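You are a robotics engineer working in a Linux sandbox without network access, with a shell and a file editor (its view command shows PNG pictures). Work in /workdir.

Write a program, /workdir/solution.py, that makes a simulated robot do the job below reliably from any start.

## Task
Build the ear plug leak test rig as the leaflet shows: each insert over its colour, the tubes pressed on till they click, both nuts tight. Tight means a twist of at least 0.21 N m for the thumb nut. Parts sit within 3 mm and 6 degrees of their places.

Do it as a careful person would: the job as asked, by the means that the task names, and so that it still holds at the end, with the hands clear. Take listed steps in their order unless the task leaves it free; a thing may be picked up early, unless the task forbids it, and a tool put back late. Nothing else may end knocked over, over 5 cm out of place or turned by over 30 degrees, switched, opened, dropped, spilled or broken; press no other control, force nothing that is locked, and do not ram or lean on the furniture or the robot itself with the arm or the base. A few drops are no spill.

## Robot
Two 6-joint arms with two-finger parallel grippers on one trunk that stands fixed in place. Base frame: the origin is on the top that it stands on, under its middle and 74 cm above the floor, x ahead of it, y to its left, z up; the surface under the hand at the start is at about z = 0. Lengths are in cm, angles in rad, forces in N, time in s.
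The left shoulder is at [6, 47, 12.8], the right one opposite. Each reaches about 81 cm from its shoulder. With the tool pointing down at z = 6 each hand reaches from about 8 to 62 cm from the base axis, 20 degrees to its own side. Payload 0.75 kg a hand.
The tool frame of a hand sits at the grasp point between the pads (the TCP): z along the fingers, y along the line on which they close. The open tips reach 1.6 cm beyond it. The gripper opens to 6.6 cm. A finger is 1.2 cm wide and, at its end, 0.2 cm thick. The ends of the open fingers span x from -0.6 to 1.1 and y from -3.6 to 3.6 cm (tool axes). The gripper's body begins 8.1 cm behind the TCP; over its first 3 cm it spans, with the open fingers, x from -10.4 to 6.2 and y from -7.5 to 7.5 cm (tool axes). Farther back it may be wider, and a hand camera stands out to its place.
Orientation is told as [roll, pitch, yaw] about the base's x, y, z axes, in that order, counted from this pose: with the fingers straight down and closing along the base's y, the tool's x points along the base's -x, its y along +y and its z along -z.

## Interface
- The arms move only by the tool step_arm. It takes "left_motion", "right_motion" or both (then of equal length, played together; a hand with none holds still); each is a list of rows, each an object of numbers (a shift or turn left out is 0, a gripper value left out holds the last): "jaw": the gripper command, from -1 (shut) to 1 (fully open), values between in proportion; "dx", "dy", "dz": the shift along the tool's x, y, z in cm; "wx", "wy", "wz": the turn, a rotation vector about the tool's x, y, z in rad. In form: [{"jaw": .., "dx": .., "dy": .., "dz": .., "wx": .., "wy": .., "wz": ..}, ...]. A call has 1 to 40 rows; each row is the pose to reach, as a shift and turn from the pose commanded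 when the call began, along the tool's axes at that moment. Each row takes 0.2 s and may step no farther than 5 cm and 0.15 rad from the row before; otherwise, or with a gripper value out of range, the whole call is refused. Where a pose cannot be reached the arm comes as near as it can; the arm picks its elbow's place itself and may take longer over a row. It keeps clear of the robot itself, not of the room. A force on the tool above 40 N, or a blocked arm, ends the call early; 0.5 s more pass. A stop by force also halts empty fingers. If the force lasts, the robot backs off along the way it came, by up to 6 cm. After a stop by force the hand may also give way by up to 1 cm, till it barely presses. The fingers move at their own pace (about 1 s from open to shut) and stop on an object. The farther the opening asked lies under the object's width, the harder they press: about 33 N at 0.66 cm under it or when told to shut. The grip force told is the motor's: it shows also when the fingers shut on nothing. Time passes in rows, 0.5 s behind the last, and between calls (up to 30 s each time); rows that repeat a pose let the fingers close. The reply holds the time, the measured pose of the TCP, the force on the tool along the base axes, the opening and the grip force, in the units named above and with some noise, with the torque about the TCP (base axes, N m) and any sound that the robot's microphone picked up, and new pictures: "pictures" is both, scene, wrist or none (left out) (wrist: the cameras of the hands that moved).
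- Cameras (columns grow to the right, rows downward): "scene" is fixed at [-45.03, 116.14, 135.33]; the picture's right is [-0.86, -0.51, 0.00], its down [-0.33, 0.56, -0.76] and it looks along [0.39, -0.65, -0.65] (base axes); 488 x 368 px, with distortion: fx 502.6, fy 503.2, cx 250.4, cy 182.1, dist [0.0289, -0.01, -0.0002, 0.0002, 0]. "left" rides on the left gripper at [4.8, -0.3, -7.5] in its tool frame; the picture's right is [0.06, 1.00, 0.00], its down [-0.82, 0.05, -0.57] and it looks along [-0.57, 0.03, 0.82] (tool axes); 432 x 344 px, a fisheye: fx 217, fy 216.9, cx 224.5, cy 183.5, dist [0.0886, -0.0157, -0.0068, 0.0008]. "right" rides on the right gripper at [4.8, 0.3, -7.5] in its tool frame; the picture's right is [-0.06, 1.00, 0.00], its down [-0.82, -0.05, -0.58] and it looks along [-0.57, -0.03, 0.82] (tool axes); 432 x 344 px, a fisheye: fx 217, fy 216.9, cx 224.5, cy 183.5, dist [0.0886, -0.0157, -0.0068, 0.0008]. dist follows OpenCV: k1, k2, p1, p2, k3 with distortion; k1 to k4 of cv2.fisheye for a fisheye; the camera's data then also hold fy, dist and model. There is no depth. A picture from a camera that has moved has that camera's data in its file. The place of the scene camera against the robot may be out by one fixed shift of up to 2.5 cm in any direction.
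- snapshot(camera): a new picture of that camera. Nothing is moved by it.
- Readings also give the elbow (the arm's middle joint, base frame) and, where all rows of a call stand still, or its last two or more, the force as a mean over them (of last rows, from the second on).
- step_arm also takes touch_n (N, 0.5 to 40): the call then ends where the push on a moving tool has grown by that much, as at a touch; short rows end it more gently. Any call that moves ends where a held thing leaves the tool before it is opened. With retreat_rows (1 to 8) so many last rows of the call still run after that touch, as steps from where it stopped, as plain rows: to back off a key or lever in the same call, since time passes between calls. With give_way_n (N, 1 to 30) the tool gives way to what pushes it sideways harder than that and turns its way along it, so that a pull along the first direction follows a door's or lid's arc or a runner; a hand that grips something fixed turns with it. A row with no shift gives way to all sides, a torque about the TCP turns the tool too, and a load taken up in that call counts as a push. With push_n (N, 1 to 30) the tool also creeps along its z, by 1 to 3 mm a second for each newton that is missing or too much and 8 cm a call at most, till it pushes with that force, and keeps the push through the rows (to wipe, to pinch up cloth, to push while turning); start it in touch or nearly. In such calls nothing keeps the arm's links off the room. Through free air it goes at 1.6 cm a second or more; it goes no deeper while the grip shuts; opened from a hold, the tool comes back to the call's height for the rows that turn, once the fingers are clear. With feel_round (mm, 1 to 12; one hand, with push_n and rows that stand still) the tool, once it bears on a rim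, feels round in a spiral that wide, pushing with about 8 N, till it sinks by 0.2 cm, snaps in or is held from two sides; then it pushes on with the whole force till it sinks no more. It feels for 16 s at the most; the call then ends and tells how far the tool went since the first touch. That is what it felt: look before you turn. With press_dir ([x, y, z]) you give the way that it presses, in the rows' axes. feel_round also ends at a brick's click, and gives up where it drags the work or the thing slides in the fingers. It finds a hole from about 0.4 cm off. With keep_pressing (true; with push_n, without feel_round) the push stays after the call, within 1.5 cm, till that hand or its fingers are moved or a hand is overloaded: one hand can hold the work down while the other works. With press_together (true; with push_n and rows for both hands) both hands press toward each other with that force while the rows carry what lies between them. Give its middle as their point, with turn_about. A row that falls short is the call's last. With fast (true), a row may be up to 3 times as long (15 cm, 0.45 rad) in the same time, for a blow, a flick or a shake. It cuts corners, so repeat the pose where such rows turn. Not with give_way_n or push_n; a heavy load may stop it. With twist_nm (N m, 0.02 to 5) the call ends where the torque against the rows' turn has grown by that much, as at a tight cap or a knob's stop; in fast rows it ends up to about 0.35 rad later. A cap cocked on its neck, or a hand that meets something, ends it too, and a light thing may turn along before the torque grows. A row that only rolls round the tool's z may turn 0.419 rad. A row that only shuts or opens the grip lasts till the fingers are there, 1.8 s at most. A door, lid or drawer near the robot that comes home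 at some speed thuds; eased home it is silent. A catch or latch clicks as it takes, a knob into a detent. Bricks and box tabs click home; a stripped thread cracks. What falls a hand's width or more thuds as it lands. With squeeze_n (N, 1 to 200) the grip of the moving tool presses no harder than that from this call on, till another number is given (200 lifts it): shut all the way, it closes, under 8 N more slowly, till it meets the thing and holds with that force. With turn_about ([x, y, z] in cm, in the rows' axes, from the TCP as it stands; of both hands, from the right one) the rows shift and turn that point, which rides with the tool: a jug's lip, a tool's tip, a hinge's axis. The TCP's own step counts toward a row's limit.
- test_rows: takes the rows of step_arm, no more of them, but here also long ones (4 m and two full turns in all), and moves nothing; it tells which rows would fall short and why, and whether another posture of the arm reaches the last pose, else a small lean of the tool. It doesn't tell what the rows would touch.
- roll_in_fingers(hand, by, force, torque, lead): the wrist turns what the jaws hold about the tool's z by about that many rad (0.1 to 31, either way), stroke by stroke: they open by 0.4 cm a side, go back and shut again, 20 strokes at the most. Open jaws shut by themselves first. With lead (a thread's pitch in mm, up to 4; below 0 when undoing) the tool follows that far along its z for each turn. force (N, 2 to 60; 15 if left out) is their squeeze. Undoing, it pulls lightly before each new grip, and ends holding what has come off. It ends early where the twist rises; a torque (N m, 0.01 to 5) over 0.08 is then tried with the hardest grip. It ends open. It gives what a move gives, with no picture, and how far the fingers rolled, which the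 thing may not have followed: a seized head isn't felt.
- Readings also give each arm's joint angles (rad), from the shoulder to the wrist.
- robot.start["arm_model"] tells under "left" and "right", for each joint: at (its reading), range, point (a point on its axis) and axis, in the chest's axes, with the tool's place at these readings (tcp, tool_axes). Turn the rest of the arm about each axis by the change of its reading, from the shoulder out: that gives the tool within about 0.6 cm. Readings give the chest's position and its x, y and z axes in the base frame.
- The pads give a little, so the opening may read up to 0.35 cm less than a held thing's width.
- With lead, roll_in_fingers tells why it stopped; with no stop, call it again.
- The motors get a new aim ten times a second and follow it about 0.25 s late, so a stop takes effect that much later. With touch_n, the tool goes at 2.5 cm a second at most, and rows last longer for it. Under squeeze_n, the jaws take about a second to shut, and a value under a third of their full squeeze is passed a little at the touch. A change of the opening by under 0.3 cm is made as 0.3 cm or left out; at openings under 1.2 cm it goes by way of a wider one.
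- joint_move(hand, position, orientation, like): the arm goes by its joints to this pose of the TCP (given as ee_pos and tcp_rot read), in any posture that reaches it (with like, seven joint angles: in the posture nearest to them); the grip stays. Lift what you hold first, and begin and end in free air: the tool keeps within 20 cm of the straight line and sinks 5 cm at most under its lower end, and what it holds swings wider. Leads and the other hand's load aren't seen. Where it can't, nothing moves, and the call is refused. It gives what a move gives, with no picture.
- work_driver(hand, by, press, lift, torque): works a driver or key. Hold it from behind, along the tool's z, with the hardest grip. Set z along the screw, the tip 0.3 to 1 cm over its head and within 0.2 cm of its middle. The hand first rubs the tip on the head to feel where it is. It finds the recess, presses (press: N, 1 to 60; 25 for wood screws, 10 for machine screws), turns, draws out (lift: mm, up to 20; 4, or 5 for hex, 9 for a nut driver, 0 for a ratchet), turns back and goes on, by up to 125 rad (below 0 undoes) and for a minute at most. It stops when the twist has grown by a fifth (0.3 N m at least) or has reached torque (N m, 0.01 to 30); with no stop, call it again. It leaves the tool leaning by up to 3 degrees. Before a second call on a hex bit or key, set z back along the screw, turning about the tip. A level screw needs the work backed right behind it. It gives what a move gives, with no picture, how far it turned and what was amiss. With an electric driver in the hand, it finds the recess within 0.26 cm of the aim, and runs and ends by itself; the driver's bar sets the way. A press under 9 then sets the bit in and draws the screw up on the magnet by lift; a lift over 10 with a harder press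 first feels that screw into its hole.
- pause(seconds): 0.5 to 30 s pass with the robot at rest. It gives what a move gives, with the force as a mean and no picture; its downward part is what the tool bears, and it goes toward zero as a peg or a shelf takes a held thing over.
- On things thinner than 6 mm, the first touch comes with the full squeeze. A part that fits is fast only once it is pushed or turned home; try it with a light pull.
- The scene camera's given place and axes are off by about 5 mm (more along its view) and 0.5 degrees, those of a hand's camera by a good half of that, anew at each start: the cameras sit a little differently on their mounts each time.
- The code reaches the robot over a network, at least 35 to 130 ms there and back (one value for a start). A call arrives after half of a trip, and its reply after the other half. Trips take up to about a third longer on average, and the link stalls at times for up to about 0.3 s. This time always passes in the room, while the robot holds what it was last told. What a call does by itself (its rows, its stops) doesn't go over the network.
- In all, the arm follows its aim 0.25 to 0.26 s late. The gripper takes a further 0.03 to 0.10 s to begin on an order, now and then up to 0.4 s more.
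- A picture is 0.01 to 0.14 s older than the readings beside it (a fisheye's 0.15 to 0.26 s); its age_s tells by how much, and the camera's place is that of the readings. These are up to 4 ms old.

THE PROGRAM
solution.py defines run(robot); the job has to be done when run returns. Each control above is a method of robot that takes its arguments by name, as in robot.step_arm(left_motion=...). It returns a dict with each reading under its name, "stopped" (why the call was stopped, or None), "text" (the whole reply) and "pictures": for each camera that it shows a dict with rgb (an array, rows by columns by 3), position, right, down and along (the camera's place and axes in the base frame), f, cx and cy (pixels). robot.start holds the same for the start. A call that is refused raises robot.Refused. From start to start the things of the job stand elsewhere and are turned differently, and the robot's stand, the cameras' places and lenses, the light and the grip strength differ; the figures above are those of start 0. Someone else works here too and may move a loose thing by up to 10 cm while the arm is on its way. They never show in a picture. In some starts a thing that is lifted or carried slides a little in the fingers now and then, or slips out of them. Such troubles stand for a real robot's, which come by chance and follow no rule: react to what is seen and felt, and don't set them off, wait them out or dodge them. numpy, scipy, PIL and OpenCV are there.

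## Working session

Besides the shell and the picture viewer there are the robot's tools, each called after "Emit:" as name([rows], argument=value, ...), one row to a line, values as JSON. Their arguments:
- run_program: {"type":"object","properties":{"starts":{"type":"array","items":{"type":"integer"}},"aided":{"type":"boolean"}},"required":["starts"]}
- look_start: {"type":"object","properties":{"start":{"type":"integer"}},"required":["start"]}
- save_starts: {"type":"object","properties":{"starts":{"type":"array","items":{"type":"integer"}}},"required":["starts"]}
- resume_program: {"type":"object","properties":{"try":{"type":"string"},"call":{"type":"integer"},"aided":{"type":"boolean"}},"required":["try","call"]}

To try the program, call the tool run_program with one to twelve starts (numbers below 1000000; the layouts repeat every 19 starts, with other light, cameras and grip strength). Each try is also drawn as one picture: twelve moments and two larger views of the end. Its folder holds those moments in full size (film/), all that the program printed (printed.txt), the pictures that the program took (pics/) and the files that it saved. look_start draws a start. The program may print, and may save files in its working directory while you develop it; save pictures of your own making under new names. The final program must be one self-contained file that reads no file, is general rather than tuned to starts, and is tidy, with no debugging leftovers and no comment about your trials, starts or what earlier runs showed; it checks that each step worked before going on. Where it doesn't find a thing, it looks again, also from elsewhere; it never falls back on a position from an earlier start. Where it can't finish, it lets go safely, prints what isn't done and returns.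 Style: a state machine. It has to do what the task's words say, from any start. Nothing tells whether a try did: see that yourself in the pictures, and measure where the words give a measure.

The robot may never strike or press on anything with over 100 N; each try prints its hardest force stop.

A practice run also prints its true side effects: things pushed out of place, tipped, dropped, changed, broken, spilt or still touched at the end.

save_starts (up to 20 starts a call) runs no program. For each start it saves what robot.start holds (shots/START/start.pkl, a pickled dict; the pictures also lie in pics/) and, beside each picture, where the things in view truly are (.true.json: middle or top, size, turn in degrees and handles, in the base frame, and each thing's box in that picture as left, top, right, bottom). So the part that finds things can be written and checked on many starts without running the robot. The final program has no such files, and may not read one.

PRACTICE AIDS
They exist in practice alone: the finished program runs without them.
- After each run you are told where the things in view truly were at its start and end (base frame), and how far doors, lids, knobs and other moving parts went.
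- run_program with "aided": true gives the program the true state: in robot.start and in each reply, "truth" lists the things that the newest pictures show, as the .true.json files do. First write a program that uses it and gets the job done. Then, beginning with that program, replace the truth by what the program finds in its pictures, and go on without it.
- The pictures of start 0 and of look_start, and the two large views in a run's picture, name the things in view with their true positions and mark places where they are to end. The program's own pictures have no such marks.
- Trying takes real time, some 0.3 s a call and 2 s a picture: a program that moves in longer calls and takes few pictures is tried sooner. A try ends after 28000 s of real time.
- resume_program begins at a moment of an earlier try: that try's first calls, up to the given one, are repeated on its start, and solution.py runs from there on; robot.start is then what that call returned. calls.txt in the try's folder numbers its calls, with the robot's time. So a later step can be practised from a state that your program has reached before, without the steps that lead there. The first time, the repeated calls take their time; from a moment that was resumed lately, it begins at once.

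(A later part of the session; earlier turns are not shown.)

```bash
cd /workdir && cat src/30_kinematics.py src/40_vision.py
```

```text
# -------------------------------------------------------------------------------- kinematics

UPPER_ARM, FOREARM, HAND_LENGTH = np.array([5.96, 0.0, 30.0]), 30.0, 19.97
JOINT_LOW = np.array([-3.05, -1.81, 0.035, -3.05, 0.12, -3.05])
JOINT_HIGH = np.array([3.05, 1.22, 3.1, 3.05, 2.199, 3.05])
# Expected size of the errors: six joint offsets, the camera's mount, the shoulder's place.
CALIBRATION_SIGMA = np.array([0.02, 0.012, 0.012, 0.05, 0.04, 0.04,
                              0.006, 0.006, 0.006, 0.3, 0.3, 0.45,
                              0.002, 0.002, 0.002, 0.5, 0.3, 0.3])


class Kinematics:
    """One arm: where its readings say it is, and where it truly is after calibration."""

    def __init__(self, name):
        self.name = name
        self.side = 1 if name == "left" else -1
        self.shoulder = np.array([6.0, 47.0 * self.side, 12.8])
        self.errors = np.zeros(18)
        self.mounts = []  # the camera's place on the tool, as each picture gave it
        self.mount_doubt = 22  # pixels by which the fingers may show off their place

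    def read_joints(self, reply):
        attitude = Rotation.from_euler("xyz", reply[self.name + "_tcp_rot"]).as_matrix()
        pose = frame(attitude, reply[self.name + "_ee_pos"] - self.shoulder) @ DOWN
        joints = self.nominal_joints(pose)
        told = np.delete(reply[self.name + "_joint angles"], 2)
        return told if joints is None or abs(joints - told).max() > 0.01 else (joints + told) / 2

    def links(self, joints):
        """The frame behind each joint and then the tool's, from the shoulder."""
        hand = -self.side
        steps = [turn(z=hand * joints[0]), turn(y=joints[1]), frame(rot((0, joints[2], 0)), UPPER_ARM),
                 frame(rot((0, 0, hand * joints[3])), (0, 0, FOREARM)), turn(y=joints[4]),
                 turn(z=hand * joints[5]), shift(z=HAND_LENGTH)]
        return list(itertools.accumulate(steps, np.matmul))

    def nominal_tool(self, joints):
        return shift(*self.shoulder) @ self.links(joints)[-1]

    def nominal_joints(self, pose):
        """Joint angles for a pose that is given from the shoulder, or None out of reach."""
        upper, bend = norm(UPPER_ARM), np.arctan2(UPPER_ARM[0], UPPER_ARM[2])
        wrist = pose[:3, 3] - HAND_LENGTH * pose[:3, 2]
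        cosine = (wrist @ wrist - upper ** 2 - FOREARM ** 2) / (2 * upper * FOREARM)
        if abs(cosine) > 1:
            return None
        elbow, bearing = np.arccos(cosine), np.arctan2(wrist[1], wrist[0])
        lean = np.arctan2(np.hypot(*wrist[:2]), wrist[2]) - np.arctan2(FOREARM * np.sin(elbow), upper + FOREARM * cosine)
        rest = (rot((0, 0, bearing)) @ rot((0, lean + elbow, 0))).T @ pose[:3, :3]
        hand = -self.side
        return np.array([hand * bearing, lean - bend, elbow + bend, hand * np.arctan2(rest[1, 2], rest[0, 2]),
                         np.arccos(np.clip(rest[2, 2], -1, 1)), hand * np.arctan2(rest[2, 1], -rest[2, 0])])

    def root(self):
        return shift(*self.shoulder) @ twist(self.errors[12:])

    def mount(self):
        return twist(np.mean(self.mounts, axis=0)) @ twist(self.errors[6:12])

    def true_links(self, joints):
        return self.root() @ np.array(self.links(joints + self.errors[:6]))

    def tool(self, joints):
        return self.true_links(joints)[-1]

    def joints_for(self, pose, margin=0.05):
        """The readings at which the tool is truly at the pose, or None."""
        joints = self.nominal_joints(inv(self.root()) @ pose)
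        if joints is None:
            return None
        joints = joints - self.errors[:6]
        inside = np.all(joints > JOINT_LOW + margin) and np.all(joints < JOINT_HIGH - margin)
        return joints if inside and joints[2] > 0.3 + margin else None

    def jacobian(self, links):
        """The hand's twist in the base frame for a turn of each joint."""
        about = np.array([2, 1, 1, 2, 1, 2])
        axes = links[np.arange(6), :3, about] * np.where(about == 2, -self.side, 1)[:, None]
        return np.c_[axes, np.cross(links[:6, :3, 3], axes)].T

    def camera(self, joints, mount):
        """The camera's pose, and its twist in the base frame for each calibration value."""
        links = self.true_links(joints)
        pose = links[-1] @ mount @ twist(self.errors[6:12])
        return pose, np.hstack([self.jacobian(links), adjoint(pose), adjoint(self.root())])


# ------------------------------------------------------------------------------------ vision

# Chroma (log red/green, log blue/green) of each material, counted from the table's.
TONES = {"table": (0.0, 0.0), "grey": (-0.18, 0.27), "blue": (-0.65, 0.72), "green": (-0.72, -0.13),
         "orange": (0.38, -0.42), "brass": (0.08, -0.68), "teal": (-0.84, 0.35)}
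TONE_INDEX = {name: index for index, name in enumerate(TONES)}


class View:
    """One picture of a hand camera, with the readings that go with it."""

    def __init__(self, arm, reply):
        self.arm, self.lens = arm, reply["pictures"][arm.name]
        self.joints = arm.read_joints(reply)
        self.opening = reply[arm.name + "_gripper_width"]
        axes = Rotation.from_matrix(np.array([self.lens[k] for k in ("right", "down", "along")]).T)
        self.mount = inv(arm.nominal_tool(self.joints)) @ frame(axes.as_matrix(), self.lens["position"])
        arm.mounts.append(untwist(self.mount))
        image = cv2.GaussianBlur(self.lens["rgb"].astype(np.float32), (0, 0), 0.7)
        self.size = np.array(image.shape[1::-1])
        self.slopes = cv2.Sobel(image, -1, 1, 0) / 8, cv2.Sobel(image, -1, 0, 1) / 8
        log = np.log(cv2.GaussianBlur(image, (0, 0), 0.7) + 6)
        self.colour = np.dstack([log[..., 0] - log[..., 1], log[..., 2] - log[..., 1], log.mean(2)])
        rows, columns = np.indices(image.shape[:2])
        self.field = np.pad(np.hypot(columns - self.lens["cx"], rows - self.lens["cy"])[4:-4, 4:-4] < 250, 4)
        self.clear = self.clear_of_fingers()
        self.tones = self.ridges = None
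        self.loads = []  # the shape of what the hand holds, with its pose in the camera's frame

    def camera(self):
        return self.arm.camera(self.joints, self.mount)[0]

    def project(self, points):
        """Pixels of points that are given in the camera's frame."""
        radius = np.hypot(points[..., 0], points[..., 1]) + 1e-9
        angle = np.minimum(np.arctan2(radius, points[..., 2]), 1.35)
        scale = angle * np.polyval(np.r_[self.lens["dist"][3::-1], 1], angle ** 2) / radius
        return points[..., :2] * scale[..., None] * (self.lens["f"], self.lens["fy"]) + (self.lens["cx"], self.lens["cy"])

    def pick(self, layer, pixels):
        index = np.clip(np.rint(pixels), 0, self.size - 1).astype(int)
        return layer[index[..., 1], index[..., 0]]

    def clear_of_fingers(self):
        """The pixels that show neither the fingers nor the rim of the lens."""
        covered = np.zeros(self.size[::-1], np.uint8)
        for finger in self.project(apply(inv(self.arm.mount()), fingers(self.opening))):
            for near, far in zip(finger, finger[1:]):
                cv2.fillConvexPoly(covered, cv2.convexHull(np.vstack([near, far]).astype(np.int32)), 1)
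        gap = cv2.distanceTransform(1 - covered, cv2.DIST_L2, 3)
        dark = ((self.lens["rgb"].max(2) < 62) & (gap < self.arm.mount_doubt)).astype(np.uint8)
        dark = cv2.dilate(cv2.morphologyEx(dark, cv2.MORPH_OPEN, np.ones((3, 3))), np.ones((7, 7)))
        return self.field & (gap > 3) & (dark == 0)

    def between_fingers(self):
        """The view of a held part, which the fingers never cover."""
        view = copy.copy(self)
        view.clear, view.ridges = self.field, None
        return view

    def classify(self, table_colour):
        """Names each pixel's material, after following the picture's white balance."""
        pixels = self.colour[self.clear][::5]
        for _ in range(2):
            alike = pixels[norm(pixels[:, :2] - table_colour[:2]) < 0.15]
            if len(alike) > 1000:
                table_colour = np.median(alike, axis=0)
        self.colour = self.colour - table_colour
        self.tones = np.argmin([norm(self.colour[..., :2] - tone) for tone in TONES.values()], axis=0)

    def find_edges(self, pixels, normals, printed, reach):
        """The offset along each normal to the likeliest edge, and whether there is one."""
        steps = np.arange(-reach - 1, reach + 1.01, 0.5)
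        across = pixels[:, None] + steps[:, None] * normals[:, None]
        rise = 0
        for side in (-1.2, 0, 1.2):
            at = (across + side * (normals[:, None, ::-1] * (1, -1))).astype(np.float32)
            for axis in (0, 1):
                rise = rise + cv2.remap(self.slopes[axis], at, None, cv2.INTER_LINEAR) * normals[:, None, None, axis] / 3
        rise = np.where(printed[:, None], 3 * np.gradient(rise.mean(2), axis=1), norm(rise))
        peak = (rise[:, 1:-1] > rise[:, :-2]) & (rise[:, 1:-1] >= rise[:, 2:])
        merit = peak * np.minimum(rise[:, 1:-1], 14) * np.exp(-0.5 * (steps[1:-1] / (0.6 * reach)) ** 2)
        best = merit.argmax(1) + 1
        before, top, after = (rise[np.arange(len(pixels)), best + k] for k in (-1, 0, 1))
        offset = steps[best] + np.clip(0.25 * (before - after) / np.minimum(before - 2 * top + after, -1e-6), -0.5, 0.5)
        return offset, peak.any(1) & (top > 3.0)

    def ridge_maps(self):
        """Blurred edge strength for eight directions of the normal."""
        if self.ridges is None:
            strength = [np.minimum(norm(self.slopes[0] * np.float32(np.cos(a)) + self.slopes[1] * np.float32(np.sin(a))), 12)
                        for a in np.arange(8) * np.pi / 8]
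            pure = [np.where(self.clear, np.maximum(strength[k] - 0.7 * strength[k - 4], 0), np.float32(1)) for k in range(8)]
            self.ridges = np.array([cv2.GaussianBlur(layer, (0, 0), 1.5) for layer in pure])
        return self.ridges


class Edges(NamedTuple):
    """The edge points of a thing that are in sight."""
    points: np.ndarray
    runs: np.ndarray      # the thing's axis along which each edge runs
    printed: np.ndarray
    pixels: np.ndarray
    normals: np.ndarray
    jacobian: np.ndarray  # how far each pixel moves along its normal with the thing's pose


@dataclass
class Fit:
    """A thing's pose in a camera's frame, with what the edges say about it (twists in the thing's frame)."""
    pose: np.ndarray
    information: np.ndarray = None
    target: np.ndarray = None
    count: int = 0       # edge points in sight
    matched: float = 0   # the share of them that lies on an edge
    weakest: float = 0   # that share for the edges of the worst direction
    coloured: float = 0  # the share of the surface in sight that has the thing's colour

    def good(self):
        return self.count >= 20 and self.matched > 0.55 and self.weakest > 0.35 and self.coloured > 0.5

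    def merit(self):
        return self.count * self.matched * self.good()


class Fitter:
    """Fits one shape to one view, near a guess. All poses are in the camera's frame."""

    EDGE_SIGMA = 0.7

    def __init__(self, view, shape, tone, guess, axes, sigma, blockers=()):
        self.view, self.shape, self.tone, self.guess, self.blockers = view, shape, tone, guess, blockers
        self.stiffness = adjoint(inv(axes) @ guess) / np.asarray(sigma)[:, None]

    def in_sight(self, points):
        seen = (points[:, 2] > 0.5) & self.view.pick(self.view.clear, self.view.project(points))
        for shape, pose in self.blockers:
            if seen.any():
                seen[seen] = ~shape.hides(inv(pose)[:3, 3], apply(inv(pose), points[seen]), grow=0.05)
        return seen

    def edges(self, pose):
        eye = inv(pose)[:3, 3]
        points, tangents, printed = self.shape.outline(eye)
        seen = ~self.shape.hides(eye, points) & self.in_sight(apply(pose, points))
        points, tangents = points[seen], tangents[seen]
        pixels = self.view.project(apply(pose, points))
        slopes = np.stack([self.view.project(apply(pose, points + 0.01 * axis)) - pixels for axis in np.eye(3)], 1) / 0.01
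        normals = unit(np.einsum("nk,nkd->nd", tangents, slopes))[:, ::-1] * (-1, 1)
        pull = np.einsum("nkd,nd->nk", slopes, normals)
        return Edges(points, abs(tangents).argmax(1), printed[seen], pixels, normals, np.c_[np.cross(points, pull), pull])

    def surface(self, pose):
        """Points a little inside the thing that nothing else covers."""
        middle = self.shape.skin.mean(0)
        points = middle + 0.75 * (self.shape.skin[self.shape.skin[:, 2] < 9] - middle)
        return points[self.in_sight(apply(pose, points))]

    def refine(self, pose, reaches=(4, 3, 2, 2)):
        prior = self.stiffness.T @ self.stiffness
        for reach in reaches:
            _, runs, printed, pixels, normals, jacobian = self.edges(pose)
            if len(pixels) < 12:
                return Fit(pose)
            offsets, found = self.view.find_edges(pixels, normals, printed, reach)
            step = np.zeros(6)
            for _ in range(4):
                weights = found / (1 + (4 * (offsets - jacobian @ step) / reach) ** 2) / self.EDGE_SIGMA ** 2
                information = jacobian.T @ (weights[:, None] * jacobian)
                pull = jacobian.T @ (weights * offsets)
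                step = np.linalg.solve(information + prior, pull - prior @ untwist(inv(self.guess) @ pose))
            pose = pose @ twist(step)
        target = np.linalg.solve(information + 0.05 * prior, pull - information @ step)
        range_sigma = norm(pose[:3, 3]) * 0.3 / (np.ptp(pixels, axis=0).max() + 1)
        noise = np.diag([0.002] * 3 + [0.04] * 3) ** 2
        noise[3:, 3:] += range_sigma ** 2 * np.outer(unit(pose[:3, 3]), unit(pose[:3, 3]))
        noise = adjoint(inv(pose)) @ noise @ adjoint(inv(pose)).T
        hits = found & (abs(offsets - jacobian @ step) < 1.0)
        weakest = min((hits[runs == axis].sum() + 3) / ((runs == axis).sum() + 4) for axis in range(3))
        return Fit(pose, np.linalg.solve(np.eye(6) + information @ noise, information), target, len(pixels),
                   hits.mean(), weakest, self.share(pose, self.tone))

    def share(self, pose, tone):
        """How much of the thing's place shows this material; low where little of it is in sight."""
        tones = self.view.pick(self.view.tones, self.view.project(apply(pose, self.surface(pose))))
        return np.sum(tones == TONE_INDEX[tone]) / (len(tones) + 3)

    def search(self):
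        """The pose within the guess's doubt that best lies on edges and on the thing's colour."""
        points, _, _, _, normals, _ = self.edges(self.guess)
        if len(points) < 12:
            return self.guess
        rng = np.random.default_rng(0)
        keep = rng.permutation(len(points))[:120]
        direction = np.rint(np.arctan2(normals[keep, 1], normals[keep, 0]) * 8 / np.pi).astype(int) % 8
        probes = np.vstack([points[keep], rng.permutation(self.surface(self.guess))[:30]])
        ridges, toned = self.view.ridge_maps(), self.view.tones == TONE_INDEX[self.tone]
        mean, scatter, scale = np.zeros(6), np.eye(6), np.linalg.inv(self.stiffness)
        for count in (1500, 1000, 500, 400, 400, 300, 300):
            trials = rng.multivariate_normal(mean, scatter, count)
            twists = trials @ scale.T
            moved = probes @ Rotation.from_rotvec(twists[:, :3]).as_matrix().transpose(0, 2, 1) + twists[:, None, 3:]
            index = np.clip(np.rint(self.view.project(apply(self.guess, moved))), 0, self.view.size - 1).astype(int)
            on_edge, inside = index[:, :len(keep)], index[:, len(keep):]
            score = ridges[direction, on_edge[..., 1], on_edge[..., 0]].mean(1) - 0.03 * (trials ** 2).sum(1)
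            score += 3 * toned[inside[..., 1], inside[..., 0]].sum(1) / max(inside.shape[1], 1)
            best = trials[np.argsort(-score)[:30]]
            mean, scatter = best.mean(0), 1.5 * np.cov(best.T) + 0.001 * np.eye(6)
        return self.guess @ twist(scale @ mean)

    def run(self, thorough=False):
        fit = self.refine(self.guess)
        if thorough or fit.matched < 0.75 or not fit.good():
            fit = max(fit, self.refine(self.search(), (3, 2, 2)), key=Fit.merit)
        return fit
```

```bash
cd /workdir && cat src/50_world.py src/60_motion.py
```

```text
# ------------------------------------------------------------------------------------- world

@dataclass(eq=False)
class Body:
    kind: str
    tone: str
    pose: np.ndarray
    seat: np.ndarray = None  # its pose on the base, once it is part of the rig
    sightings: list = field(default_factory=list)  # (arm, joints, mount, fit) since it last moved

    def __post_init__(self):
        self.shape = SHAPES[self.kind]

    @property
    def centre(self):
        return apply(self.pose, self.shape.skin.mean(0))

    def is_near(self, pose):
        """Whether the pose lies within 3 mm and 6 degrees of this one."""
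        swing = untwist(inv(self.pose) @ pose)[:3 if self.shape.boxes else 2]
        return norm(apply(pose, self.shape.skin.mean(0)) - self.centre) < 0.3 and norm(swing) < 0.1


# How each thing lies on the table: its pose from the middle of its footprint, and that footprint.
LYING_TUBE = shift(x=-4.0, z=1.55) @ turn(y=np.pi / 2)
LEANING_LEAFLET = shift(y=-4.0) @ turn(x=1.222)
RESTING = {"leaflet": (LEANING_LEAFLET, 42.0, 8.0), "deck": (np.eye(4), 22.4, 5.0), "bar": (np.eye(4), 22.4, 4.0),
           "tray": (np.eye(4), 15.6, 4.4), "tube": (LYING_TUBE, 8.0, 3.2), "insert": (np.eye(4), 3.4, 3.4),
           "nut": (np.eye(4), 2.6, 2.6)}
INVENTORY = [(kind, "grey") for kind in ("leaflet", "deck", "bar", "tray", "tube", "tube", "tube")]
INVENTORY += [("insert", colour) for colour in LABELS] + [("nut", "brass")] * 2
CELL = 0.4
GRID = np.stack(np.meshgrid(np.arange(-16, 68, CELL), np.arange(-64, 64, CELL), [1.0]), -1)[:, :, 0]


class TopView:
    """Several views merged into a plan of the table, to find things by their footprints."""

    def __init__(self, views, tall):
        cells = GRID.reshape(-1, 3)
        self.votes = {name: np.zeros(len(cells)) for name in [*TONES, "dark", "all"]}
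        for view in views:
            camera = view.camera()
            local = apply(inv(camera), cells)
            pixels = view.project(local)
            seen = (local[:, 2] > 0) & view.pick(view.clear, pixels) & (norm(local) < 2.2 * camera[2, 3])
            for body in tall:
                eye = apply(inv(body.pose), camera[:3, 3])
                seen[seen] = ~body.shape.hides(eye, apply(inv(body.pose), cells[seen]), grow=0.5)
            weight = seen * (camera[2, 3] / norm(local)) ** 4
            tones = view.pick(view.tones, pixels)
            for name, index in TONE_INDEX.items():
                self.votes[name] += weight * (tones == index)
            self.votes["dark"] += weight * (tones == TONE_INDEX["grey"]) * (view.pick(view.colour, pixels)[:, 2] < -0.3)
            self.votes["all"] += weight
        self.known = self.votes["all"] > 0

    def erase(self, body):
        self.known &= body.shape.distance(apply(inv(body.pose), GRID.reshape(-1, 3))) > 0.8

    def candidates(self, kind, tone, count):
        """The likeliest resting poses of a thing, best first."""
        rest, length, width = RESTING[kind]
        votes = {"bar": self.votes["dark"], "deck": self.votes["grey"] - self.votes["dark"]}.get(kind, self.votes[tone])
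        share = (self.known * votes / (self.votes["all"] + 1e-9)).reshape(GRID.shape[:2]).astype(np.float32)
        known = self.known.reshape(share.shape).astype(np.float32)
        reach = int((np.hypot(length, width) / 2 + 2.5) / CELL)
        x, y = np.meshgrid(*[CELL * np.arange(-reach, reach + 1)] * 2)
        yaws = [0.0] if length == width else np.arange(-np.pi, 0, 2.0 / max(length, 15))
        best, best_yaw = np.zeros(share.shape), np.zeros(share.shape)
        for yaw in yaws:
            along, across = x * np.cos(yaw) + y * np.sin(yaw), y * np.cos(yaw) - x * np.sin(yaw)
            outside = np.maximum(abs(along) - length / 2, abs(across) - width / 2)
            border = (outside > 0.3) & (outside < 1.8) & ((across < 0) | (kind != "leaflet"))
            inner, outer = ((zone / zone.sum()).astype(np.float32) for zone in (outside < 0, border))
            blur = [cv2.filter2D(layer, -1, zone, borderType=cv2.BORDER_CONSTANT)
                    for layer, zone in ((share, inner), (known, inner), (share, outer), (known, outer))]
            score = blur[0] / np.maximum(blur[1], 0.75) - blur[2] / np.maximum(blur[3], 0.5)
            best_yaw[score > best] = yaw
            best = np.maximum(best, score)
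        for _ in range(count):
            cell = np.unravel_index(best.argmax(), best.shape)
            if best[cell] < 0.4:
                return
            yield shift(*GRID[cell][:2]) @ turn(z=best_yaw[cell]) @ rest
            best[norm(GRID - GRID[cell]) < 0.3 * length + 2] = 0


class World:
    """Where the things are, and the calibration of both arms, from all the pictures so far."""

    def __init__(self, arms):
        self.arms = arms
        self.base = None
        self.bodies = []   # the base and every part that is not in a hand
        self.retired = []  # things as they lay before they moved: these still calibrate
        self.unfound = list(INVENTORY)
        self.last_seen = {}

    def loose(self, kind, tone):
        return [body for body in self.bodies if (body.kind, body.tone) == (kind, tone) and body.seat is None]

    def fitter(self, view, body, doubt=0.4, tilt=0.015, camera=None):
        """The fitter for a standing thing near its known pose."""
        to_camera = inv(view.camera() if camera is None else camera)
        blockers = [(other.shape, to_camera @ other.pose) for other in self.bodies if other is not body] + view.loads
        yaw = min(1.5 * doubt / np.ptp(body.shape.skin, axis=0).max(), 0.3)
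        axes = to_camera @ shift(*body.centre[:2], body.pose[2, 3])
        sigma = (tilt, tilt, yaw, doubt, doubt, min(doubt, 0.3 + 10 * tilt))
        return Fitter(view, body.shape, body.tone, to_camera @ body.pose, axes, sigma, blockers)

    def note(self, view, body, fit):
        body.sightings.append((view.arm, view.joints, view.mount, fit))

    def forget(self, body):
        """The thing has moved or may have: its earlier sightings no longer place it."""
        if body.sightings:
            self.retired.append(Body(body.kind, body.tone, body.pose, sightings=body.sightings))
        body.sightings = []

    def solve(self, rounds=2):
        """Gauss-Newton over the calibration and the x, y and yaw of all things seen on the table."""
        things = [body for body in self.bodies + self.retired if body.sightings]
        slot = {arm: 18 * k + np.arange(18) for k, arm in enumerate(self.arms)}
        size = 18 * len(self.arms)
        for _ in range(rounds):
            hessian = np.diag(np.r_[np.tile(CALIBRATION_SIGMA, len(self.arms)), np.tile([1.0, 30, 30], len(things))] ** -2)
            gradient = hessian @ np.r_[np.concatenate([arm.errors for arm in self.arms]), np.zeros(3 * len(things))]
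            for k, body in enumerate(things):
                to_body, sliding = adjoint(inv(body.pose)), adjoint(shift(*body.centre))[:, 2:5]
                for arm, joints, mount, fit in body.sightings:
                    camera, by_errors = arm.camera(joints, mount)
                    miss = untwist(inv(fit.pose) @ inv(camera) @ body.pose) - fit.target
                    jacobian = to_body @ np.hstack([-by_errors, sliding])
                    weighted = jacobian.T @ fit.information / (1 + miss @ fit.information @ miss / 16)
                    index = np.r_[slot[arm], size + 3 * k + np.arange(3)]
                    hessian[np.ix_(index, index)] += weighted @ jacobian
                    gradient[index] += weighted @ miss
            step = -np.linalg.solve(hessian, gradient)
            for arm in self.arms:
                arm.errors = arm.errors + step[slot[arm]]
            for body, (yaw, x, y) in zip(things, step[size:].reshape(-1, 3)):
                body.pose = shift(*body.centre + (x, y, 0)) @ turn(z=yaw) @ shift(*-body.centre) @ body.pose
        self.move_rig(self.base.pose)

    def move_rig(self, pose):
        self.base.pose = pose
        for body in self.bodies:
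            if body.seat is not None:
                body.pose = self.base.pose @ body.seat

    @staticmethod
    def bases_from_labels(view):
        """The poses of the base that pairs of blue and green patches suggest."""
        camera = view.camera()
        cells = GRID.reshape(-1, 3) + (0, 0, BASE_TOP - 1.0)
        local = apply(inv(camera), cells)
        pixels = view.project(local)
        tones = np.where(view.pick(view.clear, pixels) & (norm(local) < 55), view.pick(view.tones, pixels), 0)
        spots = []
        for colour in ("blue", "green"):
            patches = (tones == TONE_INDEX[colour]).reshape(GRID.shape[:2]).astype(np.uint8)
            _, _, stats, middles = cv2.connectedComponentsWithStats(cv2.dilate(patches, np.ones((3, 3))))
            spots.append(GRID[0, 0, :2] + CELL * middles[1:][stats[1:, cv2.CC_STAT_AREA] > 25])
        return [shift(*(blue + green) / 2) @ turn(z=np.arctan2(*(green - blue)[::-1])) @ shift(y=-LABEL_Y)
                for blue, green in itertools.product(*spots) if abs(norm(green - blue) - 10.4) < 1.5]

    def find_base(self, views):
        """Locks on to the base by its labels, which gives the first calibration."""
        for view in views:
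            for pose in self.bases_from_labels(view):
                fit = self.fitter(view, Body("base", "grey", pose), 0.5, 0.04).run(thorough=True)
                if fit.good() and fit.count > 120 and fit.matched > 0.7:
                    if self.base is None:
                        self.base = Body("base", "grey", pose)
                        self.bodies.insert(0, self.base)
                    self.note(view, self.base, fit)
                    self.solve(4)
                    break

    def join(self, plate):
        """A plate on the posts has no play, so its edges count as the base's from now on."""
        self.bodies.remove(plate)
        self.base.shape = self.base.shape.topped_with(plate.shape, plate.seat[2, 3])

    def refind_base(self, view):
        """Finds the base again after it may have moved; tells whether the view showed it."""
        known = self.base.pose
        for pose in [known] + self.bases_from_labels(view):
            self.move_rig(pose)
            fit = self.fitter(view, self.base, 1.0).run(thorough=True)
            if fit.good() and fit.count > 80 and fit.matched > 0.7:
                self.forget(self.base)
                self.note(view, self.base, fit)
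                self.solve(4)
                return True
        self.move_rig(known)
        return False

    def sight(self, views, body, doubt, tilt=0.015):
        """Notes the thing in each view that shows it well; tells in how many it should have shown."""
        chances = 0
        for view in sorted(views, key=lambda view: norm(view.camera()[:3, 3] - body.centre)):
            camera = view.camera()
            local = apply(inv(camera), body.centre)
            if norm(local) < 2.2 * camera[2, 3] and (body.kind in ("base", "leaflet") or
                                                     view.pick(view.clear, view.project(local))):
                fit = self.fitter(view, body, doubt, tilt).run()
                chances += fit.count >= 20
                if fit.good():
                    self.note(view, body, fit)
        return chances

    def detect(self, views):
        """Adds the things that the views show and that are not found yet."""
        plan = TopView(views, [body for body in self.bodies if body.kind in ("base", "leaflet") or body.seat is not None])
        for body in self.bodies:
            plan.erase(body)
        for kind, tone in dict.fromkeys(self.unfound):
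            for pose in plan.candidates(kind, tone, self.unfound.count((kind, tone)) + 3):
                body = Body(kind, tone, pose)
                chances = self.sight(views, body, 2.0 if kind == "leaflet" else 0.7)
                if body.sightings and len(body.sightings) >= 0.4 * chances:
                    self.bodies.append(body)
                    self.solve()
                    plan.erase(body)
                    self.unfound.remove((kind, tone))
                    if (kind, tone) not in self.unfound:
                        break

    def resight(self, views):
        """Fits everything afresh in the views, now that the calibration is better."""
        for body in self.bodies:
            earlier, body.sightings = body.sightings, []
            self.sight(views, body, 0.3)
            body.sightings = body.sightings or earlier
        self.solve(3)

    def update(self, view):
        """Checks the standing things against a new view. Gives those that it showed; drops those that are gone."""
        camera, shown = view.camera(), []
        for body in [body for body in self.bodies if body.seat is None and norm(body.centre - camera[:3, 3]) < 42]:
            fitter = self.fitter(view, body)
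            fit = fitter.run()
            if fit.good():
                miss = untwist(inv(fit.pose) @ fitter.guess) - fit.target
                if miss @ fit.information @ miss > 60:
                    self.forget(body)
                self.note(view, body, fit)
                shown.append(body)
            elif body.kind in WIDTH and fitter.share(fitter.guess, "table") > 0.6:
                self.lose(body)
        self.solve()
        return shown

    def base_as_seen(self, view):
        """The base's pose as the newest view has it: the calibration leaves a millimetre or so in each posture."""
        fit, to_camera = self.base.sightings[-1][-1], inv(view.camera())
        miss = untwist(inv(fit.pose) @ to_camera @ self.base.pose) - fit.target
        scatter = adjoint(inv(fit.pose)) * ([0.004] * 3 + [0.15] * 3)
        gain = scatter @ scatter.T @ fit.information
        return self.base.pose @ twist(-np.linalg.solve(np.eye(6) + gain, gain @ miss))

    def remove(self, body):
        self.forget(body)
        self.bodies.remove(body)

    def lose(self, body):
        if body in self.bodies:
            self.remove(body)
        self.unfound.append((body.kind, body.tone))
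        self.last_seen[body.kind, body.tone] = body.centre


# ------------------------------------------------------------------------------------ motion

FULL_OPENING = 6.6
STIFFNESS = np.array([4300, 21000, 42000, 7000, 3700, 1040])  # of each joint's drive, in N cm per rad


def jaw_for(opening):
    return np.clip(2 * opening / FULL_OPENING - 1, -1, 1)


def friction(joints):
    """Command minus reading for each joint at rest, and by how much more it trails when it moves."""
    reach = rot((0, joints[1], 0))[0] @ UPPER_ARM + FOREARM * np.sin(joints[1] + joints[2])
    shoulder = 0.45 * max(reach, 20) - 1
    return np.array([[0, -3 - shoulder, -6, 0, 0, 0], [3, shoulder, 7, 3, 5, 3]]) * 1e-3


class Arm(Kinematics):
    """Moves one arm along joint paths and makes up for its friction and sag."""

    def __init__(self, name, link):
        super().__init__(name)
        self.link = link
        self.aim = self.joints                       # the readings that the last move was to reach
        self.command = self.nominal_tool(self.aim)   # the pose that the robot was last told
        self.sag = np.zeros((2, 6))                  # what the friction model misses, for each way
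        self.lead = np.zeros(6)                      # from -1 to 1: the way each joint is being driven
        self.adrift = True                           # the robot has changed its command by itself

    @property
    def joints(self):
        return self.read_joints(self.link.readings)

    @property
    def opening(self):
        return self.link.readings[self.name + "_gripper_width"]

    @property
    def squeezing(self):
        return self.link.readings[self.name + "_grasp_force"] > 4

    def command_for(self, joints):
        middle, slack = friction(joints)
        return joints + middle + self.lead * slack + (self.sag * [1 - self.lead, 1 + self.lead]).mean(0)

    def learn(self, gain):
        share = np.array([0.7 - 0.3 * self.lead, 0.7 + 0.3 * self.lead])
        self.sag = np.clip(self.sag + gain * share * (self.aim - self.joints), -0.02, 0.02)

    def send(self, commands, jaw=None, picture=False, **options):
        """Plays one row for each set of joint commands; gives the last reply."""
        for first in range(0, len(commands), 40):
            poses = [self.nominal_tool(joints) for joints in commands[first:first + 40]]
            rows = [dict(zip(("wx", "wy", "wz", "dx", "dy", "dz"), untwist(inv(self.command) @ pose).tolist()))
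                    for pose in poses]
            if jaw is not None:
                rows = [dict(row, jaw=float(jaw)) for row in rows]
            if picture and first + 40 >= len(commands):
                options["pictures"] = "wrist"
            reply = self.link.call("step_arm", **{self.name + "_motion": rows}, **options)
            self.command = poses[-1]
            self.heed(reply)
        return reply

    def heed(self, reply):
        if reply["stopped"] or "out of reach" in reply["text"]:
            self.lose_track()
            raise Setback(f"the arm has stopped ({reply['stopped'] or 'out of reach'})")

    def lose_track(self):
        self.aim = self.joints
        self.command = self.nominal_tool(self.aim)
        self.adrift = True

    def set_joints(self, aim, lead):
        """Tells the robot a nearby pose as an absolute one, which it takes up more exactly than a row."""
        self.aim, self.lead = aim, lead
        joints = self.command_for(aim)
        self.command = self.nominal_tool(joints)
        attitude = Rotation.from_matrix((self.command @ inv(DOWN))[:3, :3]).as_euler("xyz")
        reply = self.link.call("joint_move", hand=self.name, position=self.command[:3, 3].tolist(),
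                               orientation=attitude.tolist(), like=np.insert(joints, 2, 0).tolist())
        self.adrift = False
        self.heed(reply)

    def anchor(self):
        if self.adrift:
            self.set_joints(self.joints, np.zeros(6))

    def nudge(self, pose, learn=True):
        """A move of some millimetres. Joints that are in place stay where their friction holds them."""
        aim = self.path([pose])[0]
        gap = aim - self.joints
        self.set_joints(aim, np.sign(gap) * (abs(gap) > 0.0009))
        if learn:
            self.learn(0.4)

    def follow(self, path, learn=True, **options):
        """Takes the readings through the path, one row for each entry."""
        start = self.joints
        wanted = np.clip(75 * np.diff(np.vstack([start, path]), axis=0) / friction(start)[1], -1, 1)
        ramp = int(3 * abs(wanted[0] - self.lead).max())
        commands = []
        for joints, lead in zip([start] * ramp + list(path), [wanted[0]] * ramp + list(wanted)):
            self.lead = self.lead + np.clip(lead - self.lead, -1 / 3, 1 / 3)
            commands.append(self.command_for(joints))
        self.aim = path[-1]
        self.send(commands, **options)
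        if learn:
            self.learn(0.5)

    def pace(self, fine, step, **options):
        """Follows a finely given joint path at step cm a row, easing in and out."""
        poses = [self.nominal_tool(joints) for joints in fine]
        moves = np.array([untwist(inv(a) @ b) for a, b in zip(poses, poses[1:])])
        way = np.r_[0, np.cumsum(np.maximum(norm(moves[:, 3:]), 32 * norm(moves[:, :3])))]
        for count in itertools.count(1):
            rows = np.arange(count)
            steps = np.minimum(step, np.minimum(0.3 * 2.0 ** rows, 0.12 * 2.0 ** rows[::-1]))
            if steps.sum() >= way[-1]:
                break
        marks = np.cumsum(steps) * way[-1] / steps.sum()
        self.follow(np.array([np.interp(marks, way, column) for column in fine.T]).T, **options)

    def glide(self, waypoints, step=3.0, **options):
        """Goes by the joints through the waypoints, in free air."""
        self.anchor()
        corners = np.vstack([self.joints, waypoints])
        legs = [np.linspace(a, b, 13)[:-1] for a, b in zip(corners, corners[1:])]
        self.pace(np.vstack(legs + [corners[-1]]), step, **options)

    def path(self, poses):
        path = [self.joints_for(pose, margin=-0.02) for pose in poses]
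        if any(joints is None for joints in path):
            raise Setback("the way is out of reach")

    def straight(self, pose, step, **options):
        """Takes the tool along a straight line to the pose."""
        start = self.tool(self.joints)
        gap = untwist(inv(start) @ pose)
        self.pace(self.path([start @ twist(share * gap) for share in np.linspace(0, 1, 21)]), step, **options)

    def winding(self, force):
        """By how much the commands lead the joints when the fingertips push down with the force."""
        links = self.true_links(self.aim)
        wrench = np.r_[np.cross(apply(links[-1], FINGERTIP), (0, 0, -force)), 0, 0, -force]
        return wrench @ self.jacobian(links) / STIFFNESS

    def push(self, pose, before, force):
        """Winds up the joints to push down with the force, and steers the tool back to the upright line through the pose."""
        self.aim = self.path([shift(z=self.tool(self.joints)[2, 3] - pose[2, 3]) @ pose])[0]
        self.lead = np.zeros(6)
        self.learn(0.6)
        self.send([self.command_for(self.aim) + self.winding(now) for now in ((before + force) / 2, force, force)])

    @property
    def spun(self):
        """How far the wrist is turned about the tool's z."""
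        return -self.side * self.joints[5]

    @property
    def torque(self):
        """The torque against a turn about the tool's z."""
        return -self.tool(self.joints)[:3, 2] @ self.link.readings[self.name + "_torque"]

    def spin(self, angle, speed):
        """Turns the wrist alone about the tool's z, by speed rad a row."""
        aims = np.linspace(self.aim, self.aim + (0, 0, 0, 0, 0, -self.side * angle), int(abs(angle) / speed) + 2)[1:]
        self.aim = aims[-1]
        self.send([self.command_for(aim) for aim in aims])

    def rest(self, rows=4, **options):
        """Stands still, with the command in the middle of the friction's range."""
        commands = []
        for _ in range(rows):
            self.lead = self.lead - np.clip(self.lead, -1 / 3, 1 / 3)
            commands.append(self.command_for(self.aim))
        return self.send(commands, **options)

    def set_opening(self, opening, rows=6, squeeze=200):
        self.rest(rows, jaw=jaw_for(opening), squeeze_n=squeeze)


class Setback(Exception):
    """A step did not work; the state machine decides how to go on."""


class Link:
    """The connection to the robot, with its latest readings."""

    def __init__(self, robot):
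        self.robot, self.readings = robot, dict(robot.start)
        self.clicked = False

    def call(self, name, **arguments):
        try:
            reply = getattr(self.robot, name)(**arguments)
        except self.robot.Refused as refusal:
            raise Setback(f"the robot refused a call ({refusal})") from refusal
        self.readings.update(reply)
        self.clicked |= bool(re.search(r"heard:.*(snap|click)", reply["text"]))
        return reply
```

```bash
cd /workdir && cat src/70_planning.py
```

```text
# ---------------------------------------------------------------------------------- planning

FREE_AIR = 1.5  # the clearance that fast moves keep
LIFT = 5.5      # how high a part is lifted off the table
UNSEEN = 3.5    # the height of what may lie on the table unnoticed


def grip_at(x, z, tilt, back=0.0):
    """The tool in a part's frame, closing along its y, with a point back from the fingertips at (x, z)."""
    return shift(x=x, z=z) @ turn(y=tilt) @ DOWN @ shift(*(0, 0, back) - FINGERTIP)


def make_grips():
    """The ways to hold each part, with a cost for each."""
    grips = {}
    for kind, tips in (("tray", 1.0), ("deck", 0.15), ("bar", 0.15)):
        grips[kind] = [(abs(tilt) + 0.25 * abs(x), grip_at(x, tips + 0.55 * abs(np.sin(tilt)), tilt))
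                       for tilt in np.radians([-40, -30, -20, -14, -7, 0, 10, 20, 30]) for x in (-1.5, -0.75, 0, 0.75, 1.5)]
    grips["insert"] = [(1.5 * abs(tilt), grip_at(0, 1.9 + 0.3 * abs(tilt), tilt, 0.55))
                       for tilt in np.radians([-40, -25, -12, 0, 12, 25, 40])]
    grips["tube"] = [(0.5 * abs(tilt), grip_at(0, height, tilt, 1.15 if abs(tilt) > 1.2 else 1.25))
                     for tilt, height in zip(np.radians([-58, -45, -33, 33, 45, 58]), [5, 5.5, 6, 6, 5.5, 5])]
    grips["tube"] += [(1 + 0.1 * abs(height - 4), grip_at(0, height, tilt, 1.15))
                      for tilt in np.radians([-90, -79, -68, 68, 79, 90]) for height in (1.8, 4.0, 6.2)]
    grips["nut"] = [(0.0, shift(z=0.4 + FINGERTIP[2]) @ DOWN)]
    grips["nut"] += [(1 + abs(tilt), grip_at(0, 0.75 + 0.4 * abs(tilt), tilt, 0.55)) for tilt in (-0.6, -0.3, 0.3, 0.6)]
    return grips


def open_for(kind):
    return min(WIDTH[kind] + 1.6, FULL_OPENING)


GRIPS = make_grips()
ON_NUT = GRIPS["nut"][:1]
ON_RIM = [(6 * abs(tilt), grip_at(-0.45 * np.sign(tilt), 8.0 + 0.55 * abs(np.sin(tilt)), tilt))
          for tilt in np.radians([0, -8, 8, -16, 16, -24, 24])]
ROUND = [turn(z=angle) for angle in np.arange(24) * np.pi / 12]
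SYMMETRIES = {"tray": ROUND[::12], "deck": ROUND[::12], "bar": ROUND[::12], "insert": ROUND, "nut": ROUND,
              "tube": ROUND + [shift(z=8.0) @ turn(y=np.pi) @ spin for spin in ROUND]}
# What belongs to the robot and stands on the table: the trunk and the feet of the arms.
FIXTURES = [(Shape().rod(0, 4.9, 0, 8.0).rod(-1.5, 4.5, 8.0, 60.0), np.eye(4))]
FIXTURES += [(Shape().rod(0, 11.0, 0, 6.0).rod(0, 7.0, 6.0, 17.0), shift(6.0, y)) for y in (-47.0, 47.0)]


@dataclass
class Station:
    """A place where the tool takes or leaves a part, and the upright way to it from free air."""
    arm: Arm
    grip: np.ndarray      # the tool in the part's frame
    symmetry: np.ndarray  # the turn of the part's frame that the grip is counted in
    height: float
    top: np.ndarray       # the joints at the top of the way
    cost: float

    def tool(self, pose):
        return pose @ self.symmetry @ self.grip


class Space:
    """The distance to the nearest obstacle on a grid, and ways for the arms through it."""

    LOW, HIGH, STEP, CAP = np.array([-24.0, -62.0, -1.0]), np.array([68.0, 62.0, 62.0]), 0.5, 7.0

    def __init__(self, bodies):
        self.field = np.full(np.rint((self.HIGH - self.LOW) / self.STEP).astype(int), self.CAP, np.float32)
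        for shape, pose in FIXTURES + [(body.shape, body.pose) for body in bodies]:
            extent = apply(pose, shape.skin)
            first = np.maximum((extent.min(0) - self.CAP - 2 - self.LOW) / self.STEP, 0).astype(int)
            last = np.minimum((extent.max(0) + self.CAP + 2 - self.LOW) / self.STEP, self.field.shape).astype(int)
            window = tuple(slice(a, max(a, b)) for a, b in zip(first, last))
            cells = np.moveaxis(np.mgrid[window], 0, -1)
            gaps = shape.distance(apply(inv(pose), self.LOW + self.STEP * cells.reshape(-1, 3)))
            self.field[window] = np.minimum(self.field[window], gaps.reshape(cells.shape[:3]))

    def gap(self, points):
        index = np.moveaxis((points - self.LOW) / self.STEP, -1, 0)
        return np.minimum(map_coordinates(self.field, index, order=1, mode="nearest"),
                          np.minimum(self.HIGH[0] - points[..., 0], self.HIGH[1] - abs(points[..., 1])))

    def clearance(self, arm, joints, opening, load=None, over_table=True):
        """The least gap round the hand, the forearm, the elbow and a load (points in the tool's frame)."""
        links = arm.true_links(joints)
        hand, tips = apply(links[-1], HAND_SKIN), apply(links[-1], fingers(opening).reshape(-1, 3))
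        forearm = np.linspace(links[2, :3, 3], links[3, :3, 3], 8)
        low = np.vstack([hand, tips] + ([] if load is None else [apply(links[-1], load)]))
        table = low[:, 2].min() - UNSEEN if over_table else hand[:, 2].min()
        wall = self.HIGH[1] - abs(apply(links[1], UPPER_ARM * (0, 0, 1))[1]) - 8.0
        return min(self.gap(low).min(), np.minimum(self.gap(forearm), forearm[:, 2]).min() - 3.2, table, wall)

    def way_out(self, points):
        """A small level shift that frees a part from what it lies against."""
        shifts = np.vstack([np.zeros(3), ring(0.7, 12), ring(1.4, 12)])
        gaps = self.gap(points + shifts[:, None]).min(1)
        return shifts[np.argmax(np.minimum(gaps, 1.2) - 0.2 * norm(shifts))]

    def station(self, arm, kind, pose, grip, symmetry, rise, least=0.3):
        """The station for this grip on a part at the pose, or None. The part has to rise by rise at least."""
        tool = pose @ symmetry @ grip
        opening = open_for(kind)
        if tool[2, 2] > -0.45 or abs(tool[2, 1]) > 0.1 or apply(tool, fingers(opening))[..., 2].min() < 0.1:
            return None
        load, tightest, strain = apply(inv(symmetry @ grip), SHAPES[kind].skin), self.CAP, 0
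        for height in np.r_[0, np.arange(1.0, rise, 1.5), np.arange(rise, 24, 1.5)]:
            joints = arm.joints_for(shift(z=height) @ tool)
            if joints is None:
                return None
            tightest = min(tightest, self.clearance(arm, joints, opening, over_table=False))
            if tightest < least:
                return None
            strain = max(strain, 0.75 - joints[2], 0.5 - joints[4], (abs(joints[[3, 5]]) - (1.3, 2.5)).max())
            if height >= rise and self.clearance(arm, joints, opening, load) >= FREE_AIR:
                cost = 1.0 / min(tightest, 2.5) + 2 * strain + 0.02 * height + 0.1 * abs(joints[5]) + 0.1 * abs(joints[3])
                return Station(arm, grip, symmetry, height, joints, cost)
        return None

    def best_station(self, arm, kind, pose, grip, rise):
        stations = (self.station(arm, kind, pose, grip, symmetry, rise) for symmetry in SYMMETRIES[kind])
        return min(filter(None, stations), key=lambda station: station.cost, default=None)

    def stations(self, arms, kind, pose, rise, grips):
        """The best station for each arm and grip that has one."""
        found = {}
        for arm, (cost, grip) in itertools.product(arms, grips):
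            station = self.best_station(arm, kind, pose, grip, rise)
            if station:
                station.cost += cost / 2
                found[arm, id(grip)] = station
        return found

    @staticmethod
    def direct(picks, drops):
        """The cheapest pair of stations with the same arm and grip: (cost, pick, drop)."""
        pairs = [(pick.cost + drops[key].cost, pick, drops[key]) for key, pick in picks.items() if key in drops]
        return min(pairs, key=lambda pair: pair[0], default=(np.inf, None, None))

    def free_spots(self, kind, crews):
        """Resting poses on the table, the roomiest first, that are handy for one arm of each crew."""
        rest, length, width = RESTING[kind]
        yaws, spots = np.arange(1 if length == width else 8) * np.pi / 8, []
        for x, y, yaw in itertools.product(range(8, 46, 2), range(-30, 31, 2), yaws):
            pose = shift(x, y) @ turn(z=yaw) @ rest
            room = self.gap(apply(pose, SHAPES[kind].skin[::3])).min()
            strain = sum(min(max(norm(arm.shoulder[:2] - (x, y)) - 42, 0) for arm in crew) for crew in crews)
            if room > 1.2:
                spots.append((12 / min(room, 6) + 0.2 * strain + 0.02 * abs(x - 20), pose))
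        return [pose for _, pose in sorted(spots, key=lambda spot: spot[0])[:150]]

    def put_aside(self, arm, kind, grip):
        """Any spot on the table for the part in the hand: (its pose there, the station)."""
        for pose in self.free_spots(kind, [[arm]]):
            station = self.best_station(arm, kind, pose, grip, LIFT)
            if station:
                return pose, station
        raise Setback("there is no spot to set the part down")

    def relay(self, kind, picks, drops):
        """A spot on the table from which the part can go on to the rig: (pick, drop at the spot, its pose there)."""
        if not picks or not drops:
            raise Setback("no grip reaches the part" if drops else "no grip reaches its place")
        ends = [sorted(stations.values(), key=lambda station: station.cost)[:4] for stations in (picks, drops)]
        best = (np.inf,)
        for tried, pose in enumerate(self.free_spots(kind, [{station.arm for station in end} for end in ends])):
            legs = [min(((station.cost + other.cost, station, other) for station in end
                         if (other := self.best_station(station.arm, kind, pose, station.grip, LIFT))),
                        key=lambda leg: leg[0], default=None) for end in ends]
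            if all(legs) and legs[0][0] + legs[1][0] < best[0]:
                best = (legs[0][0] + legs[1][0], legs[0][1], legs[0][2], pose)
            if tried > 12 and best[0] < np.inf:
                break
        if best[0] == np.inf:
            raise Setback("there is no spot to pass the part on")
        return best[1:]

    def headroom(self, arm, opening, load):
        """How far the hand has to rise to be in free air, as far as it can."""
        tool, reached = arm.tool(arm.joints), 0.0
        for height in np.arange(0, 24.0):
            joints = arm.joints_for(shift(z=height) @ tool, margin=0)
            if joints is None:
                break
            reached = height
            if self.clearance(arm, joints, opening, load) >= FREE_AIR:
                break
        return reached

    def lookouts(self, arm, target, opening, load=None):
        """Joints from which the camera has the target in sight, from different sides, the easiest first."""
        found = []
        for yaw in np.arange(12) * np.pi / 6:
            for height, pitch in ((15, -0.25), (21, -0.25), (15, 0.15), (21, 0.15), (27, -0.1), (24, 0.4)):
                tool = pointing_down((0, 0, 0), yaw, pitch)
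                camera = tool @ arm.mount()
                eye = target - camera[:3, 2] * (height + 7 - target[2]) / -camera[2, 2]
                joints = arm.joints_for(shift(*eye - camera[:3, 3]) @ tool, margin=0.15)
                if (joints is not None and self.gap(np.linspace(target, eye, 16)[4:]).min() > 0.5
                        and self.clearance(arm, joints, opening, load) > FREE_AIR + 1):
                    found.append((0.1 * height + abs(joints - arm.joints) @ (1, 1, 1, 0.5, 0.5, 0.3), joints))
                    break
        return sorted(found, key=lambda lookout: lookout[0])

    def passable(self, arm, start, goal, opening, load, margin):
        reach = abs(goal - start) @ (60, 60, 50, 25, 27, 13) + 1e-6
        share = 0.0
        while share < 1:
            spare = self.clearance(arm, start + share * (goal - start), opening, load) - margin
            if spare < 0:
                return False
            share += (1.5 * spare + 1.0) / reach
        return True

    def route(self, arm, start, goal, opening, load=None):
        """Joint waypoints from start to goal, by a road map whose legs are checked as they are needed."""
        ends = [min(FREE_AIR - 0.2, 0.8 * self.clearance(arm, joints, opening, load) - 0.1) for joints in (start, goal)]
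        nodes, rng, checked = [start, goal], np.random.default_rng(0), {}
        for size in (2, 30, 90):
            for _ in range(40 * size):
                if len(nodes) >= size:
                    break
                share = rng.choice([0, 1, rng.random()])
                near = arm.tool(start + share * (goal - start) + rng.normal(size=6) * 0.004 * size * rng.random())
                offset = rng.normal(size=3) * (0.2 * size * rng.random(), 0.2 * size * rng.random(), 0)
                joints = arm.joints_for(shift(*offset + (0, 0, rng.uniform(0, max(28 - near[2, 3], 3)))) @ near)
                if joints is not None and self.clearance(arm, joints, opening, load) > FREE_AIR + 0.5:
                    nodes.append(joints)
            scaled = np.array(nodes) * (45, 45, 35, 15, 15, 6)
            lengths = norm(scaled[:, None] - scaled) + 3.0
            while True:
                for leg, free in checked.items():
                    lengths[leg] = lengths[leg[::-1]] = lengths[leg] if free else np.inf
                before = dijkstra(lengths, indices=1, return_predecessors=True)[1]
                if before[0] < 0:
                    break
                way = [0]
                while way[-1] != 1:
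                    way.append(before[way[-1]])
                for a, b in zip(way, way[1:]):
                    if (a, b) not in checked:
                        margin = min([FREE_AIR] + [ends[k] for k in (a, b) if k < 2])
                        checked[a, b] = self.passable(arm, nodes[a], nodes[b], opening, load, margin)
                    if not checked[a, b]:
                        break
                else:
                    return [nodes[k] for k in way[1:]]
        raise Setback("there is no free way for the arm")
```

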